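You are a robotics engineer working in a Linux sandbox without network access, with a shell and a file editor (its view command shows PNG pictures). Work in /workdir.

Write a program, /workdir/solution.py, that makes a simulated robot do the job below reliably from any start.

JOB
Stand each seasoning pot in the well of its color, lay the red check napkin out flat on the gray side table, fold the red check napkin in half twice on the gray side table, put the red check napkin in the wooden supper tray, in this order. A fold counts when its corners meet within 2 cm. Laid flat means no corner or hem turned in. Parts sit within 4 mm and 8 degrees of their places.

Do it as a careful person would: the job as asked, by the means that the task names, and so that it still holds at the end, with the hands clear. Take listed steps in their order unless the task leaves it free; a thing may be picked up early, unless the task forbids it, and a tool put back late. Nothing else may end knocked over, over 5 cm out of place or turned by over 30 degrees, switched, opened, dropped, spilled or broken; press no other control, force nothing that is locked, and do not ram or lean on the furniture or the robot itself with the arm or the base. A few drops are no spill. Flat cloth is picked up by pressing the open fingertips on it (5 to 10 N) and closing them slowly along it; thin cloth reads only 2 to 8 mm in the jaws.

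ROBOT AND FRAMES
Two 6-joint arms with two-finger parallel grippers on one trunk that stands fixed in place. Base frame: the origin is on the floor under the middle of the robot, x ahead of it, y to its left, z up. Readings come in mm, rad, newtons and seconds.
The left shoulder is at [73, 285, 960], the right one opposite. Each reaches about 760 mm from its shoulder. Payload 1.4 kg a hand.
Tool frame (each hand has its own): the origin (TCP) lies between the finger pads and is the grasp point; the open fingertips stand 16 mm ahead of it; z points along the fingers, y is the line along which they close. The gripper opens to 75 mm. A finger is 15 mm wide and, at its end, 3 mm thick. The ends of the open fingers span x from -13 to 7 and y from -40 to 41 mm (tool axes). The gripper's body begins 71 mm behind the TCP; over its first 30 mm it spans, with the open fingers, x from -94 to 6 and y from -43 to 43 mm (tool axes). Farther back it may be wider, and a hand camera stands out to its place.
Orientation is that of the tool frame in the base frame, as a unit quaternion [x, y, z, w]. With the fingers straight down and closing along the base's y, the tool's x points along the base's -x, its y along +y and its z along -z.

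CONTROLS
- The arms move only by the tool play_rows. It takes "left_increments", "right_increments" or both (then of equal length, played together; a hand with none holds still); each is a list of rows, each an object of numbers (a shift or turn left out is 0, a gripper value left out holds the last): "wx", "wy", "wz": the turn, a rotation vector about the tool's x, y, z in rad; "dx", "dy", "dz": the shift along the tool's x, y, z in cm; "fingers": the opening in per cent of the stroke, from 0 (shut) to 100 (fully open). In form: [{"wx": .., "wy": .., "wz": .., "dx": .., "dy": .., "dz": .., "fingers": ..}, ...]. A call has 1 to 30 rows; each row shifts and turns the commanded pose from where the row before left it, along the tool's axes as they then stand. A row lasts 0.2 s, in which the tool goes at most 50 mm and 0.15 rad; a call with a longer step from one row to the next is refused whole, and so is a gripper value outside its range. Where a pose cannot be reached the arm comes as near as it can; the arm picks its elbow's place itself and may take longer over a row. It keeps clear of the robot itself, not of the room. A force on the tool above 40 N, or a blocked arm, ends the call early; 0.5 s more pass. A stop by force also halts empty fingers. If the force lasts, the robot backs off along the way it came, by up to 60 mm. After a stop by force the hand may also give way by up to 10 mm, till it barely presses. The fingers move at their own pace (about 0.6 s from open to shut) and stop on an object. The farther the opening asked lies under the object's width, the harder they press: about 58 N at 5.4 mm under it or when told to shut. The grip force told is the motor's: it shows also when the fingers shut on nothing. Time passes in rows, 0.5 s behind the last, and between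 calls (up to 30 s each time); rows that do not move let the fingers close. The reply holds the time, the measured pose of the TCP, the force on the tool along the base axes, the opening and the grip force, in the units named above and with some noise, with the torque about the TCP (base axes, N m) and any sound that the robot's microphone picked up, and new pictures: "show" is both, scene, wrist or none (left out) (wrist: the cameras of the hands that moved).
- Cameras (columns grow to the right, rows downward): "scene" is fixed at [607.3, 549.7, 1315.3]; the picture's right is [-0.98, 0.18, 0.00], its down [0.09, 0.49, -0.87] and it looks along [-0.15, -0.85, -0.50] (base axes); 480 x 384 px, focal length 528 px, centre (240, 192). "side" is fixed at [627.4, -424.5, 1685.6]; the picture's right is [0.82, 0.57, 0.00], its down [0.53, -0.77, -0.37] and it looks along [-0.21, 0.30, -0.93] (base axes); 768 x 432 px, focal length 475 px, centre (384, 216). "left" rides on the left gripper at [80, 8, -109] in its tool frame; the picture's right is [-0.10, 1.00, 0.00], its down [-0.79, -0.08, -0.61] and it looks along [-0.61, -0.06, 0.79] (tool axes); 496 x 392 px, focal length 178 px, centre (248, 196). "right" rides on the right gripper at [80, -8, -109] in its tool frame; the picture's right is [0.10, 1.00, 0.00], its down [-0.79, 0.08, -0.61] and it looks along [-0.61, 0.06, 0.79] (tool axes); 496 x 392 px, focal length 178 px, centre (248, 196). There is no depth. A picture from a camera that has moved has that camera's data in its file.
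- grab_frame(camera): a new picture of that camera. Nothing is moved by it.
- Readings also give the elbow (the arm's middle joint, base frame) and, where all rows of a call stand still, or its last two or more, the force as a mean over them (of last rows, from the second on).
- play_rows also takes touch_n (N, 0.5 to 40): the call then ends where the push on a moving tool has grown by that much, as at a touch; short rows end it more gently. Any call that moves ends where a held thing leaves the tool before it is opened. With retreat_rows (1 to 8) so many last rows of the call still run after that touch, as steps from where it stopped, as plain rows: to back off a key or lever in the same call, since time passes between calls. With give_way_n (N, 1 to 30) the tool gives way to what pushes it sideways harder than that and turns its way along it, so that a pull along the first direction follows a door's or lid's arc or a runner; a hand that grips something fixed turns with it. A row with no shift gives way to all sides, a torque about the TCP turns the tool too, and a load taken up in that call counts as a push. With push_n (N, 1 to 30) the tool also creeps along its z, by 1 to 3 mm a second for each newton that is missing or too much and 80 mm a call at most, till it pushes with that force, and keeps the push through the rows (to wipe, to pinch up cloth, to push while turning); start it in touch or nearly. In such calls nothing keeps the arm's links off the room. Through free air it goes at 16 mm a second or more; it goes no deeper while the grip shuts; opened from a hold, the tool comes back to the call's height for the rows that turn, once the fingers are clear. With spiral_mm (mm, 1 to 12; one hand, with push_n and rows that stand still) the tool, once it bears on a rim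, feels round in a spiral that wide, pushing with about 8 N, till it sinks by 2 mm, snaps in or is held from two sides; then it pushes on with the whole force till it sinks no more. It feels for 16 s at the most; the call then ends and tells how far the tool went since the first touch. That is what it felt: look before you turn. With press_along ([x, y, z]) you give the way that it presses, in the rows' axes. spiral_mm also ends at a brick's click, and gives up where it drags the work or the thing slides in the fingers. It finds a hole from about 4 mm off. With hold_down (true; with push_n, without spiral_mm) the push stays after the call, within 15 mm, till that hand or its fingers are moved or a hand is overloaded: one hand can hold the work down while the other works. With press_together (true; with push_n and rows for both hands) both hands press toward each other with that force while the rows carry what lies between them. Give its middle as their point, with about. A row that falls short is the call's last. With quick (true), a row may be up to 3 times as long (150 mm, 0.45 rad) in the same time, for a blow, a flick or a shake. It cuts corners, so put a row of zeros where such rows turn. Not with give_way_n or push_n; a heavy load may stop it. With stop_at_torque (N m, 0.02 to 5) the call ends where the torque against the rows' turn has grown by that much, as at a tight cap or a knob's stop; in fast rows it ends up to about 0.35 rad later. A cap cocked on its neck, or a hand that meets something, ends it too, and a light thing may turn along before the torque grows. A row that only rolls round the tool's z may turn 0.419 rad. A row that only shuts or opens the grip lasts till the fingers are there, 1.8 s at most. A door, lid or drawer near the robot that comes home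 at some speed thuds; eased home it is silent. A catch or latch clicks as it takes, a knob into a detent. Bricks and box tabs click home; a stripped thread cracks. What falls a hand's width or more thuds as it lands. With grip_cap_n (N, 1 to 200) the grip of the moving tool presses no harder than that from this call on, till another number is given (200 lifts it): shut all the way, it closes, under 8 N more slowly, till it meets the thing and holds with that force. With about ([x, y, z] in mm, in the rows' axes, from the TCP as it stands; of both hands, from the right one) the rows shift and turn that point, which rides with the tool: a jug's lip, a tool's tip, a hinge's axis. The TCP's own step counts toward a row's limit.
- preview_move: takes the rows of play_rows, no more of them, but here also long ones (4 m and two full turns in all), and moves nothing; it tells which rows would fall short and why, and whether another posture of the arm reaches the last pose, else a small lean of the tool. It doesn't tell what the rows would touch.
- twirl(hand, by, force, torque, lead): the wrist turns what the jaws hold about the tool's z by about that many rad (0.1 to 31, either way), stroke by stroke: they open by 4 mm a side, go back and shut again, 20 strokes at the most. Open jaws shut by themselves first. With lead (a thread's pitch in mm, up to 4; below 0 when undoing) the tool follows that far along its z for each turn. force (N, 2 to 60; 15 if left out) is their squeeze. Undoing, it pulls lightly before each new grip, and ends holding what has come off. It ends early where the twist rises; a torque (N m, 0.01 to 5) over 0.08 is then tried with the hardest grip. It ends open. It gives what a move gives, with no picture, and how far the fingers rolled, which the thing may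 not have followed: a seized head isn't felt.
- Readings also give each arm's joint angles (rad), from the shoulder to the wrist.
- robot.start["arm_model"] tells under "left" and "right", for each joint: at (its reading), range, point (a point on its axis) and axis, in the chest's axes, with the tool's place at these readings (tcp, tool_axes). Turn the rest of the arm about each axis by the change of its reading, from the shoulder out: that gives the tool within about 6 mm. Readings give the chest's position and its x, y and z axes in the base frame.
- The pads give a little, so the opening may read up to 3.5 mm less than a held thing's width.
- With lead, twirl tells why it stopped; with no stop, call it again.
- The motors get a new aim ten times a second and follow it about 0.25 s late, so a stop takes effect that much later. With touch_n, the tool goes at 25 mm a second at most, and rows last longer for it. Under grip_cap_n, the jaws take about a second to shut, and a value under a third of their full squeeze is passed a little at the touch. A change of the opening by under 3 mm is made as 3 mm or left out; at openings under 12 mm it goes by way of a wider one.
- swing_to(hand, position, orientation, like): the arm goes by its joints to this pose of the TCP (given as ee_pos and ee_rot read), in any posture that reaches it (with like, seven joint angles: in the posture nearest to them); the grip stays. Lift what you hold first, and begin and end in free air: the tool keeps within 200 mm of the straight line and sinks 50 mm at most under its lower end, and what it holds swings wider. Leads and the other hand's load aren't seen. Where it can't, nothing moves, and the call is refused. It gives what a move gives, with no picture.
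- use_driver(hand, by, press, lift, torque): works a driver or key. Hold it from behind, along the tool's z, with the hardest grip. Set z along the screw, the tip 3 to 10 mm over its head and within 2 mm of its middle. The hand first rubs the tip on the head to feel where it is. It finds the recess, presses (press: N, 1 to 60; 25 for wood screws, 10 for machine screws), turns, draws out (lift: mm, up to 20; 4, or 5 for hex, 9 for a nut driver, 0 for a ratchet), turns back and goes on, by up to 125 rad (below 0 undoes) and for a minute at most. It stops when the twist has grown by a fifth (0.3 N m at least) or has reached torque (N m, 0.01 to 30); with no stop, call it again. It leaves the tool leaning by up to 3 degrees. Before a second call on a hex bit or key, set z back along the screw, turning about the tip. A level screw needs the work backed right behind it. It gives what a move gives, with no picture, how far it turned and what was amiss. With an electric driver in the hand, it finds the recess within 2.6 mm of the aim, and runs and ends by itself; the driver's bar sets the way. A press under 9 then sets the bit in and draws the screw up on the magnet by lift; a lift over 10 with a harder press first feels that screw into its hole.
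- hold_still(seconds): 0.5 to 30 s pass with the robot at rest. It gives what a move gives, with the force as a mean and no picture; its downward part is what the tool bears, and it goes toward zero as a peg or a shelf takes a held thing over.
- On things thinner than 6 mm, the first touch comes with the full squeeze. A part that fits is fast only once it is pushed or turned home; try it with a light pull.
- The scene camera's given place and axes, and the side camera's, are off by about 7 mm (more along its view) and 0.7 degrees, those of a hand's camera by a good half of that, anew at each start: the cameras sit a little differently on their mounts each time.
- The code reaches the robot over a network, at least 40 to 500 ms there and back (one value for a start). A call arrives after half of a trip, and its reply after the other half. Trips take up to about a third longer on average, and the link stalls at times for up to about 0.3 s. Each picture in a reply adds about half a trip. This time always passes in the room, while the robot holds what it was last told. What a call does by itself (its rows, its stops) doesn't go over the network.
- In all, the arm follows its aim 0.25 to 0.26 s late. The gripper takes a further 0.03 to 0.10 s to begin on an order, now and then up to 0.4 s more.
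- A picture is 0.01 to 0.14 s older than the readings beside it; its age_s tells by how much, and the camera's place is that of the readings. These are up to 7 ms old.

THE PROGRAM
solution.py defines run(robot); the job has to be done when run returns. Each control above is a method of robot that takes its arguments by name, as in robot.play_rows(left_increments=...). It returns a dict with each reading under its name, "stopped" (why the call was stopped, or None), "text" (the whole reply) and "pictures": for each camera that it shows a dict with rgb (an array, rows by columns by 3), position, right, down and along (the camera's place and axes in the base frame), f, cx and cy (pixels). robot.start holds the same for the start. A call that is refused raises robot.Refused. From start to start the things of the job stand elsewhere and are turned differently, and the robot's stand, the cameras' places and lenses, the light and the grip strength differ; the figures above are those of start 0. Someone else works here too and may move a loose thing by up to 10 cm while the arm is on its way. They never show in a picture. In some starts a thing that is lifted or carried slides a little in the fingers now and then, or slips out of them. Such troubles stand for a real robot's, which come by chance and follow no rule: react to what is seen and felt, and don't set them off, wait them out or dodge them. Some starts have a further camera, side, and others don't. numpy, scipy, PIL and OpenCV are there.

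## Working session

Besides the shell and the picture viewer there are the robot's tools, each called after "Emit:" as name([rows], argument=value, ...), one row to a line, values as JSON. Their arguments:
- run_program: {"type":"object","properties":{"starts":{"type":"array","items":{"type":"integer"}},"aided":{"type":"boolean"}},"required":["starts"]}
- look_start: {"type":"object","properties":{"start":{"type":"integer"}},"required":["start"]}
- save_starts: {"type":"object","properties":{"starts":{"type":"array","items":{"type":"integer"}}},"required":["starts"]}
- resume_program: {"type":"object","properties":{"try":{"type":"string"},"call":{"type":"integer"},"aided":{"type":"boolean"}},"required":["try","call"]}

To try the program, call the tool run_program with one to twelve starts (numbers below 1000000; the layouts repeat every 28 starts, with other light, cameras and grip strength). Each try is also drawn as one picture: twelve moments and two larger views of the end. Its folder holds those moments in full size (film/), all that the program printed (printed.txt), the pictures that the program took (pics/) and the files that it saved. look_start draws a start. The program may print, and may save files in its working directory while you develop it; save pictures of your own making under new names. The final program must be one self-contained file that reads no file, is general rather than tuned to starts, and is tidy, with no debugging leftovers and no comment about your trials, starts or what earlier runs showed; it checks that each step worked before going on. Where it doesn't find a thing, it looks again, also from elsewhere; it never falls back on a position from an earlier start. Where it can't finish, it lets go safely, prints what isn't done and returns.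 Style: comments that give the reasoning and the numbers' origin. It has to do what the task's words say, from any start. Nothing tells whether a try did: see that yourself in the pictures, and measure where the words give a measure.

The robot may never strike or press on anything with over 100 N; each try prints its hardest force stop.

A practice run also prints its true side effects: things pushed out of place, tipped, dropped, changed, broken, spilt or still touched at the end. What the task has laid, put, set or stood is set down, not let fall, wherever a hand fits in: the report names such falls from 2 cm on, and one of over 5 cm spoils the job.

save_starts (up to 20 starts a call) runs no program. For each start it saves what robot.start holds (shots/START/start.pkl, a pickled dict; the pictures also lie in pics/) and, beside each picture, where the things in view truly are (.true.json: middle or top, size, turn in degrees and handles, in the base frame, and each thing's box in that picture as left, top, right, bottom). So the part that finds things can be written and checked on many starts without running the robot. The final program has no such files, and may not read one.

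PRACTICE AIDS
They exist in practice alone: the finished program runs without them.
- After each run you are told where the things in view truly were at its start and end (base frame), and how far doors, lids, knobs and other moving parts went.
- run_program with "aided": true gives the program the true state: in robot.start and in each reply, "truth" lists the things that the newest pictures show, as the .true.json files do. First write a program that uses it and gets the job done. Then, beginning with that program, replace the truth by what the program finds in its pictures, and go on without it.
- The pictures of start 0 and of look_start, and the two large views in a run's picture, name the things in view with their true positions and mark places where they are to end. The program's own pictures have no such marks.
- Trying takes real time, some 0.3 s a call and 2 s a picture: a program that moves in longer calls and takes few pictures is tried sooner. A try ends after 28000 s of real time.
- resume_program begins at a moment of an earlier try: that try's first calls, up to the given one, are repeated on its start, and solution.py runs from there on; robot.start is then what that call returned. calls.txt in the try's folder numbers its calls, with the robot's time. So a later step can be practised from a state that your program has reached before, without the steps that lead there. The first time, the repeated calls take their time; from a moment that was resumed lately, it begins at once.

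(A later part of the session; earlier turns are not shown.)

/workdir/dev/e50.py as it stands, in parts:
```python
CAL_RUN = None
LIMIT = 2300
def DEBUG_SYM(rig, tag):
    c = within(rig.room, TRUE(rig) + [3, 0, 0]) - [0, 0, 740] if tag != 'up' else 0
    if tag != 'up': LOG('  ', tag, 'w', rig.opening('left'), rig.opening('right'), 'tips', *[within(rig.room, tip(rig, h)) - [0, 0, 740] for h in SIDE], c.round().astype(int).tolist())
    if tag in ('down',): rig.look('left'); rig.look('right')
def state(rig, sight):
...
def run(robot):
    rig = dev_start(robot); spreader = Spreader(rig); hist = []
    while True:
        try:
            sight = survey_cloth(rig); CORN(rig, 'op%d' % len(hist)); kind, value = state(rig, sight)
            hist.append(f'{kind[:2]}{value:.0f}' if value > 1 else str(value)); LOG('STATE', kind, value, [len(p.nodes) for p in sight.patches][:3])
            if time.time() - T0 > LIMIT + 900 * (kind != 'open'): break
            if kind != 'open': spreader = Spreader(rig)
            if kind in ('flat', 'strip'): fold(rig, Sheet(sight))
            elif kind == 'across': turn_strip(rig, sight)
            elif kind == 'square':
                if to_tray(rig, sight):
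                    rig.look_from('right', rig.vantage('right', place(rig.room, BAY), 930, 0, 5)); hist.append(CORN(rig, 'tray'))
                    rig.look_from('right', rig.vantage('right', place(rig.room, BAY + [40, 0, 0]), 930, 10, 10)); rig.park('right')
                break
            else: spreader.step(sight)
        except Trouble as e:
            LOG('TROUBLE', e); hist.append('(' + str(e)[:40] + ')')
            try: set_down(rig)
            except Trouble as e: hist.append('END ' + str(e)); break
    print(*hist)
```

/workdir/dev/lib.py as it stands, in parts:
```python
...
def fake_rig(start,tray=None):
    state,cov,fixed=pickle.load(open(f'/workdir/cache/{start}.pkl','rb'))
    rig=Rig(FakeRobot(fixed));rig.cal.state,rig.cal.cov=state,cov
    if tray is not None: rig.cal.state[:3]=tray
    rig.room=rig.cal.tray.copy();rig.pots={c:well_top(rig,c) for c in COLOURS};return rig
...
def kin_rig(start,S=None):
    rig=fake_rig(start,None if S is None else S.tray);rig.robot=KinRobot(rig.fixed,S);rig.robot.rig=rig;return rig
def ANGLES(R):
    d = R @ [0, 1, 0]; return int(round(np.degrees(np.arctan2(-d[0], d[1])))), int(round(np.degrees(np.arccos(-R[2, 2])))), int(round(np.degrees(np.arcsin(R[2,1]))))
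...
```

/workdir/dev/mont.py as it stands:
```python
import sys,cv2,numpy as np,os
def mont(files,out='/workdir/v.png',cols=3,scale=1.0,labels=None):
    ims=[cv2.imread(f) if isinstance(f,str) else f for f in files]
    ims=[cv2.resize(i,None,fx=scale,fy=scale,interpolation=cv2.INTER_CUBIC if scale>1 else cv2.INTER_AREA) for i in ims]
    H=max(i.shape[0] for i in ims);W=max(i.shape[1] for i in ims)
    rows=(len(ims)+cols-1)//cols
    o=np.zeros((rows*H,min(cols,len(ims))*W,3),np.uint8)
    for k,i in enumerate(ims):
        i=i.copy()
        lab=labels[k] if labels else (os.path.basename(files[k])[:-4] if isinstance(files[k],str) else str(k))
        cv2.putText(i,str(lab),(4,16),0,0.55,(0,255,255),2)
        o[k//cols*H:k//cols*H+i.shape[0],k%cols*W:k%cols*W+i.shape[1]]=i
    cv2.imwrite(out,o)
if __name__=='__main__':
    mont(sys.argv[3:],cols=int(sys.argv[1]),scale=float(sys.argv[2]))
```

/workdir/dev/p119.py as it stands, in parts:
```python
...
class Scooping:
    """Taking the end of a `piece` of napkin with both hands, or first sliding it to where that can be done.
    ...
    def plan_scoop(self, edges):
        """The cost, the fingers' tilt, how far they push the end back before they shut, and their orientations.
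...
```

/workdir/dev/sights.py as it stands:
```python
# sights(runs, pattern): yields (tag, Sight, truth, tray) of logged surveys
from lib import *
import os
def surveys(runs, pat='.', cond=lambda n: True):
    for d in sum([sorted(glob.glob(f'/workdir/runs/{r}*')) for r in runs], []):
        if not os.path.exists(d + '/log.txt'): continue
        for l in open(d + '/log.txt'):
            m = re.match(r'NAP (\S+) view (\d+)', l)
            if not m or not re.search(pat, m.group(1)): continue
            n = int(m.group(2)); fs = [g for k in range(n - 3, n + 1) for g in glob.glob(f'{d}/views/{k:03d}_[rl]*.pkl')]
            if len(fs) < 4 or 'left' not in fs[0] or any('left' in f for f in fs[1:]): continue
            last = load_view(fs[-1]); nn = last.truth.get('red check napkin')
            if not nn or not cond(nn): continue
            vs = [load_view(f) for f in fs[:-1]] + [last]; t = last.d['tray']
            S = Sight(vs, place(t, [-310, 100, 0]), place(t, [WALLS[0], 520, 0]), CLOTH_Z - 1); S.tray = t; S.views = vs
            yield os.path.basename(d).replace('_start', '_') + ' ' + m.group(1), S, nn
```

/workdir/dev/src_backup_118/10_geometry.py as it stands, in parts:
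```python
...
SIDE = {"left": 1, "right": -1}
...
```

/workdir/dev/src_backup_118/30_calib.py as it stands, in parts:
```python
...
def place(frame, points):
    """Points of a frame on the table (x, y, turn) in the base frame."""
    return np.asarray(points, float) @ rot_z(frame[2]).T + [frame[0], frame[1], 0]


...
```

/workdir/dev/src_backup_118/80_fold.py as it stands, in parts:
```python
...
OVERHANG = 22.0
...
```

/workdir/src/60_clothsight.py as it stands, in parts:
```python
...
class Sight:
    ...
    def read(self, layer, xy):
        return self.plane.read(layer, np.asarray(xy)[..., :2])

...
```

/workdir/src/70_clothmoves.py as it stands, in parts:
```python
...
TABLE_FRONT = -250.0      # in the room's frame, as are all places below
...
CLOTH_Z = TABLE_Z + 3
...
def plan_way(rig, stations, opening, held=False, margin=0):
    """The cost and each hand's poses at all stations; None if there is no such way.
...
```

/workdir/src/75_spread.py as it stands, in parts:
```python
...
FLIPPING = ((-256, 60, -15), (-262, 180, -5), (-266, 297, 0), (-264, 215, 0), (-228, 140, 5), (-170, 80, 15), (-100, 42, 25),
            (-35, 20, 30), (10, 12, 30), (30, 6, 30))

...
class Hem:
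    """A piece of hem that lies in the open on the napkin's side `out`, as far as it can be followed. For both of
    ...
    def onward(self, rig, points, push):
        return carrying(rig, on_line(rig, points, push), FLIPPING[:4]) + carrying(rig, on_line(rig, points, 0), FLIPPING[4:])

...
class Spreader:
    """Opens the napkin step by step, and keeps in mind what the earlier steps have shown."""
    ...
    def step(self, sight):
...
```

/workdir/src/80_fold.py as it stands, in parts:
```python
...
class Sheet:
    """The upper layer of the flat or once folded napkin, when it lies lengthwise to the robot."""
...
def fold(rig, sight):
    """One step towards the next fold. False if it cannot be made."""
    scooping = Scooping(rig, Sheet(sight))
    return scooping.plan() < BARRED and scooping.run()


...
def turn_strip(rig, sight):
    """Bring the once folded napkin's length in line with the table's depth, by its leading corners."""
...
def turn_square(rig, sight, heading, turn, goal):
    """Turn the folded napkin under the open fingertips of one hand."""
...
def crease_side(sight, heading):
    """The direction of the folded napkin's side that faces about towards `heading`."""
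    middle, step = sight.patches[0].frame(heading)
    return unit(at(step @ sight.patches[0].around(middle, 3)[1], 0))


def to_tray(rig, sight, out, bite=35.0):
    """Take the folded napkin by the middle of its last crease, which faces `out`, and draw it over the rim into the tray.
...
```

```bash
cd /workdir/dev; cat > t60.py <<'E'
from sights import *
import time
class P:
    def __init__(s,rig,w,kind): s.rig,s.w=rig,w; s.onward=lambda r,p,push:(Hem.onward if kind=='h' else Sheet.onward)(s,r,p,push)
    def abreast(s,d): return {h:place(s.rig.room,[0,0,0]) for h in SIDE}
for tx,ty in ((580,-380),(530,-330),(480,-330),(530,-480),(580,-330),(580,-480)):
    rig=fake_rig(112,[tx+3,ty-3,0]); out=[]
    for kind,w in (('h',252),('h',190),('h',130),('s',252),('s',104)):
        sc=Scooping(rig,P(rig,w,kind)); r=[]
        for y in (313,335,352) if w>180 else (300,340,380):
            pl=sc.plan_scoop({h:place(rig.room,[TABLE_FRONT-OVERHANG,y+s*w/2,CLOTH_Z]) for h,s in SIDE.items()})
            r.append(pl and (round(pl[0]),pl[1],pl[2]))
        out.append(f'{kind}{w} {r}')
    print(tx,ty,*out,sep='\n   ')
E
python3 t60.py
cat > t57.py <<'E'
from sights import *
import lib,time
lib.LOG=print
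for w in sys.argv[1:]:
  r,op,what=w.split(':')
  for tag,S,nn in list(surveys([r],op+'$'))[:2]:
    rig=kin_rig(int(r.split('start')[1]),S); t=time.time(); print('==',tag)
    print(fold(rig,S) if what=='f' else turn_strip(rig,S) if what=='t' else turn_square(rig,S,180,135,(-82,317)) if what=='s' else Spreader(rig).step(S) if what=='o' else to_tray(rig,S,crease_side(S,-45)))
    print(time.time()-t)
E
python3 t57.py 118_start113:op9:f 118_start113:op10:t 118_start113:op12:f 118_start113:op13:s 118_start113:op13:y 118_start120:op12:o 118_start122:op8:o | cut -c1-200
```

```text
580
   -380
   h252 [(78, -28, 0), (63, -28, 0), (58, -28, 0)]
   h190 [(84, -28, 0), (66, -28, 0), (79, -28, 0)]
   h130 [(100, -28, 0), (102, -28, 0), (96, -28, 0)]
   s252 [(15, -28, 0), (15, -28, 0), (15, -28, 0)]
   s104 [(59, -28, 0), (41, -28, 0), (41, -28, 0)]
530
   -330
   h252 [(57, -21, 0), (54, -28, 0), (57, -21, 0)]
   h190 [(56, -28, 0), (54, -28, 0), (55, -28, 0)]
   h130 [(68, -28, 0), (75, -28, 0), (71, -28, 0)]
   s252 [(28, -21, 0), (26, -28, 0), (28, -21, 0)]
   s104 [(61, -28, 0), (45, -28, 0), (49, -28, 0)]
480
   -330
   h252 [(148, -12, 20), (149, -12, 20), (149, -12, 20)]
   h190 [(143, -12, 20), (148, -12, 20), (149, -12, 20)]
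   h130 [(158, -12, 20), (181, -12, 20), (168, -12, 20)]
   s252 [(123, -12, 20), (123, -12, 20), (123, -12, 20)]
   s104 [(163, -12, 20), (149, -12, 20), (149, -12, 20)]
530
   -480
   h252 [(134, -21, 0), (100, -21, 0), (88, -28, 0)]
   h190 [(115, -21, 0), (119, -28, 0), (92, -28, 0)]
   h130 [(121, -21, 0), (152, -21, 10), (152, -21, 10)]
   s252 [(46, -21, 0), (43, -21, 0), (36, -28, 0)]
   s104 [(75, -21, 0), (94, -21, 10), (101, -21, 10)]
580
   -330
   h252 [(54, -28, 0), (52, -28, 0), (51, -28, 0)]
   h190 [(55, -28, 0), (56, -28, 0), (58, -28, 0)]
   h130 [(80, -28, 0), (72, -28, 0), (74, -28, 0)]
   s252 [(11, -28, 0), (15, -28, 0), (15, -28, 0)]
   s104 [(56, -28, 0), (36, -28, 0), (41, -28, 0)]
580
   -480
   h252 [(159, -28, 0), (156, -28, 0), (199, -28, 0)]
   h190 [(137, -28, 0), (151, -28, 0), (159, -28, 0)]
   h130 [(144, -28, 0), (141, -28, 0), (167, -28, 0)]
   s252 [(25, -28, 0), (27, -28, 0), (23, -28, 0)]
   s104 [(52, -28, 0), (47, -28, 0), (49, -28, 0)]
== 118_113 op9
OP scoopSheet [[-271.0, 473.0], [-270.0, 229.0]] (14, (-28, 0), [(-91, 28, 28), (89, 34, -28)])
   close left [0. 0.] 0.0
   close right [0.  0.5] 0.0
   far left [-60.1  484.06 743.  ] 0.33358989922811044
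   far right [-60.55 235.17 743.  ] 0.17385753479050345
   errors {'left': array([ 0.02, -0.01,  0.  ]), 'right': array([ 0.01,  0.  , -0.  ])} [(-89, 20, -20), (84, 27, 21)]
True
2.65867018699646
== 118_113 op10
OP turn 91
   plans [9, 9]
   slide [([-187.0, 467.0], (-57, 12, 0)), ([-112.0, 246.0], (-54, 30, 30))] {'left': np.float64(-2.993413564798061), 'right': np.float64(-2.9952409576660557)}
   lag [array([ 0.01, -0.02, -2.97]), array([ 0.01,  0.01, -2.99])]
True
0.9563581943511963
== 118_113 op12
OP scoopSheet [[-280.0, 385.0], [-276.0, 283.0]] (46, (-28, 0), [(-91, 39, 28), (89, 51, -28)])
   close left [0. 0.] 0.0
   close right [0. 0.] 0.0
   far left [-72.26 391.1  743.  ] 0.27021056769997875
   far right [-63.14 271.55 743.  ] 0.09993934975676405
   errors {'left': array([ 0.02, -0.01,  0.  ]), 'right': array([ 0.01,  0.  , -0.  ])} [(-81, 38, -22), (96, 46, 23)]
True
2.5699503421783447
== 118_113 op13
OP spin 180 135 (-40, 3, 0) 0.4150466769473517
   pressed right [-152.2   340.59] (-40, 3, 0) [ 0.08 -0.07  5.  ] tilts [-0.] [0, 0, 0]
True
0.5561525821685791
== 118_113 op13
OP tray -147.54780614865768 282.77356399167473 -85.39577546040776 (11, [(4, 12, 0), (4, 17, 12), (44, 37, 25), (19, 32, 25), (-1, 28, 25), (-1, 28, 25), (-1, 28, 25), (-1, 28, 25), (-4, 12, 3), (-4, 1
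   pressed right [-147.55  282.77] (4, 12, 0) [0.69 0.24 5.  ] tilts [-0.] [0, 0, 0]
   w 1.5
True
0.28619813919067383
== 118_120 op12
   options [(688, 'Sc', -87), (683, 'Sc', -174), (682, 'Sc', -174), (599, 'Sp', 7), (599, 'Sp', 7), (588, 'Sp', 4), (571, 'Sp', 7)] best 616 whim 0
OP slide [[-279.0, 474.0], [-265.0, 227.0]] None
   slide [([-220.0, 480.0], (-87, 12, 0)), ([-205.0, 234.0], (93, 12, 0))] {'left': np.float64(-3.0073107039841034), 'right': np.float64(-3.0027427332129264)}
   lag [array([-0.  ,  0.  , -3.03]), array([ 0.  ,  0.  , -3.01])]
None
5.798115491867065
== 118_122 op8
   options [(345, 'Sp', -7), (345, 'Sp', -7), (335, 'Sp', -8), (283, 'Sp', -7), (249, 'Sc', -121), (243, 'Sc', 89), (242, 'Sc', -125)] best 337 whim 0
OP wide -7 345 313 [[24.0, 216.0], [38.0, 402.0]]
   close right [0. 0.] 0.0
   close left [-0.25  0.  ] 0.0
   pressed left [ 37.79 401.64] (-4, 36, 0) [ 2.23 -0.76  4.96] tilts [0.] [0, 0, 0]
   pinched [ 2.2  -0.74 12.93] w 1.5 t 0
   pressed right [ 24.44 215.81] (-4, 20, 0) [1.45 0.08 4.99] tilts [0.] [0, 0, 0]
   pinched [ 1.51  0.09 12.99] w 1.5 t 0
   taut 330 330 1.5 1.5Traceback (most recent call last):
  File "/workdir/dev/t57.py", line 8, in <module>
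    print(fold(rig,S) if what=='f' else turn_strip(rig,S) if what=='t' else turn_square(rig,S,180,135,(-82,317)) if what=='s' else Spreader(rig).step(S) if what=='o' else to_tray(rig,S,crease_side(S,-45)))
                                                                                                                                   ~~~~~~~~~~~~~~~~~~^^^
  File "/workdir/src/75_spread.py", line 268, in step
    elif move.run():
         ~~~~~~~~^^
  File "/workdir/src/75_spread.py", line 197, in run
    shake(rig)
    ~~~~~^^^^^
  File "/workdir/src/75_spread.py", line 220, in shake
    rig.play({hand: increments([rig.command[hand]] + [rig.told(hand, pose) for pose in paths[hand]]) + [{}] * 4 for hand in SIDE}, quick=True)
    ~~~~~~~~^^^^^^^^^^^^^^^^^^^^^^^^^^^^^^^^^^^^^^^^^^^^^^^^^^^^^^^^^^^^^^^^^^^^^^^^^^^^^^^^^^^^^^^^^^^^^^^^^^^^^^^^^^^^^^^^^^^^^^^^^^^^^^^^^^
  File "/workdir/src/40_rig.py", line 57, in play
    self.reading = self.robot.play_rows(**{hand + "_increments": r for hand, r in rows.items()}, **options)
                   ~~~~~~~~~~~~~~~~~~~~^^^^^^^^^^^^^^^^^^^^^^^^^^^^^^^^^^^^^^^^^^^^^^^^^^^^^^^^^^^^^^^^^^^^
  File "/workdir/dev/lib.py", line 56, in play_rows
    assert np.linalg.norm(d)<=50 and np.linalg.norm(w)<=.15,row
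           ^^^^^^^^^^^^^^^^^^^^^^^^^^^^^^^^^^^^^^^^^^^^^^^^
AssertionError: {'dx': 6.607864325446412, 'dy': -1.0211511931531436, 'dz': -4.9286968210119255, 'wx': 5.101436998605774e-05, 'wy': 0.006379425154489002, 'wz': -0.0033259396622100997}
```

```bash
cd /workdir/dev; sed -i 's/assert np.linalg.norm(d)<=50 and/assert np.linalg.norm(d)<=(150 if k.get("quick") else 50) and/' lib.py; cat > t61.py <<'E'
from sights import *
for tx,ty in ((580,-380),(530,-380),(530,-430),(530,-480),(580,-480)):
    rig=fake_rig(112,[tx+3,ty-3,0])
    for y in (335,):
        edges={h:place(rig.room,[TABLE_FRONT-OVERHANG,y+s*126,CLOTH_Z]) for h,s in SIDE.items()}
        pl=plan_way(rig,Hem.onward(None,rig,edges,0),20)
        print(tx,ty,round(pl[0]))
        for h in SIDE: print('  ',h,[ANGLES(p[h][1]) for p in pl[1]][1:])
E
python3 t61.py
```

```text
580 -380 62
   left [(-90, 13, 5), (-85, 25, 14), (-90, 20, 0), (-90, 21, -5), (-90, 25, -15), (-85, 21, -11), (-80, 17, -1), (-81, 18, 14), (-76, 22, 13)]
   right [(90, 13, -5), (85, 25, -14), (90, 12, 0), (90, 13, 5), (90, 19, 15), (85, 21, 11), (90, 32, 4), (90, 46, -5), (90, 46, -5)]
530 -380 38
   left [(-90, 13, 5), (-85, 25, 14), (-90, 12, 0), (-90, 13, -5), (-90, 19, -15), (-87, 15, -10), (-84, 10, -1), (-80, 17, -1), (-87, 15, 15)]
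   right [(90, 21, -5), (83, 31, -13), (90, 20, 0), (90, 21, 5), (90, 25, 15), (85, 21, 11), (83, 30, 17), (87, 39, 6), (87, 39, 6)]
530 -430 44
   left [(-90, 21, 5), (-90, 28, 0), (-90, 20, 0), (-90, 13, -5), (-90, 19, -15), (-87, 15, -10), (-84, 10, -1), (-87, 15, 15), (-81, 18, 14)]
   right [(87, 23, -20), (83, 32, -29), (87, 19, -15), (90, 13, 5), (90, 19, 15), (85, 21, 11), (83, 30, 17), (87, 39, 6), (87, 39, 6)]
530 -480 71
   left [(-90, 21, 5), (-90, 28, 0), (-90, 20, 0), (-90, 21, -5), (-90, 25, -15), (-85, 21, -11), (-80, 17, -1), (-76, 22, 13), (-53, 27, 12)]
   right [(90, 13, -5), (83, 32, -29), (87, 19, -15), (90, 13, 5), (90, 19, 15), (87, 15, 10), (85, 24, 16), (90, 32, 4), (90, 32, 4)]
580 -480 150
   left [(-90, 13, 5), (-85, 25, 14), (-90, 20, 0), (-90, 21, -5), (-85, 19, -1), (-93, 25, 3), (-92, 23, 14), (-43, 38, 6), (-27, 40, 9)]
   right [(87, 23, -20), (83, 32, -29), (87, 19, -15), (90, 13, 5), (90, 19, 15), (85, 21, 11), (90, 32, 4), (90, 46, -5), (82, 33, -9)]
```

```bash
cd /workdir; sed -i 's/(-35, 20, 30), (10, 12, 30), (30, 6, 30))/(-35, 20, 30), (5, 12, 30), (24, 6, 30))/' src/75_spread.py; python3 - <<'E'
s=open('dev/e50.py').read()
s=s.replace("LIMIT = 2300","LIMIT = 1900")
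s=s.replace("hist = []\n","hist = []; spun = False\n")
s=s.replace("if kind in ('flat', 'strip'): fold(rig, Sheet(sight))","if kind in ('flat', 'strip'):\n                if not fold(rig, sight): hist.append('nofold')")
s=s.replace("""            elif kind == 'square':
                if to_tray(rig, sight):""","""            elif kind == 'square' and not spun:
                spun = turn_square(rig, sight, 180, 135, (-82, 317))
            elif kind == 'square':
                if to_tray(rig, sight, crease_side(sight, -45)):""")
s=s.replace("if tag in ('down',)","if tag in ('down', 'low')")
open('dev/e50.py','w').write(s)
E
python3 dev/build.py dev/devtools.py dev/cloth3.py dev/e50.py; cd dev; python3 t57.py 118_start122:op8:o | tail -4 | cut -c1-150
```

```text
   pinched [ 1.51  0.09 12.99] w 1.5 t 0
   taut 330 330 1.5 1.5
None
3.422142505645752
```

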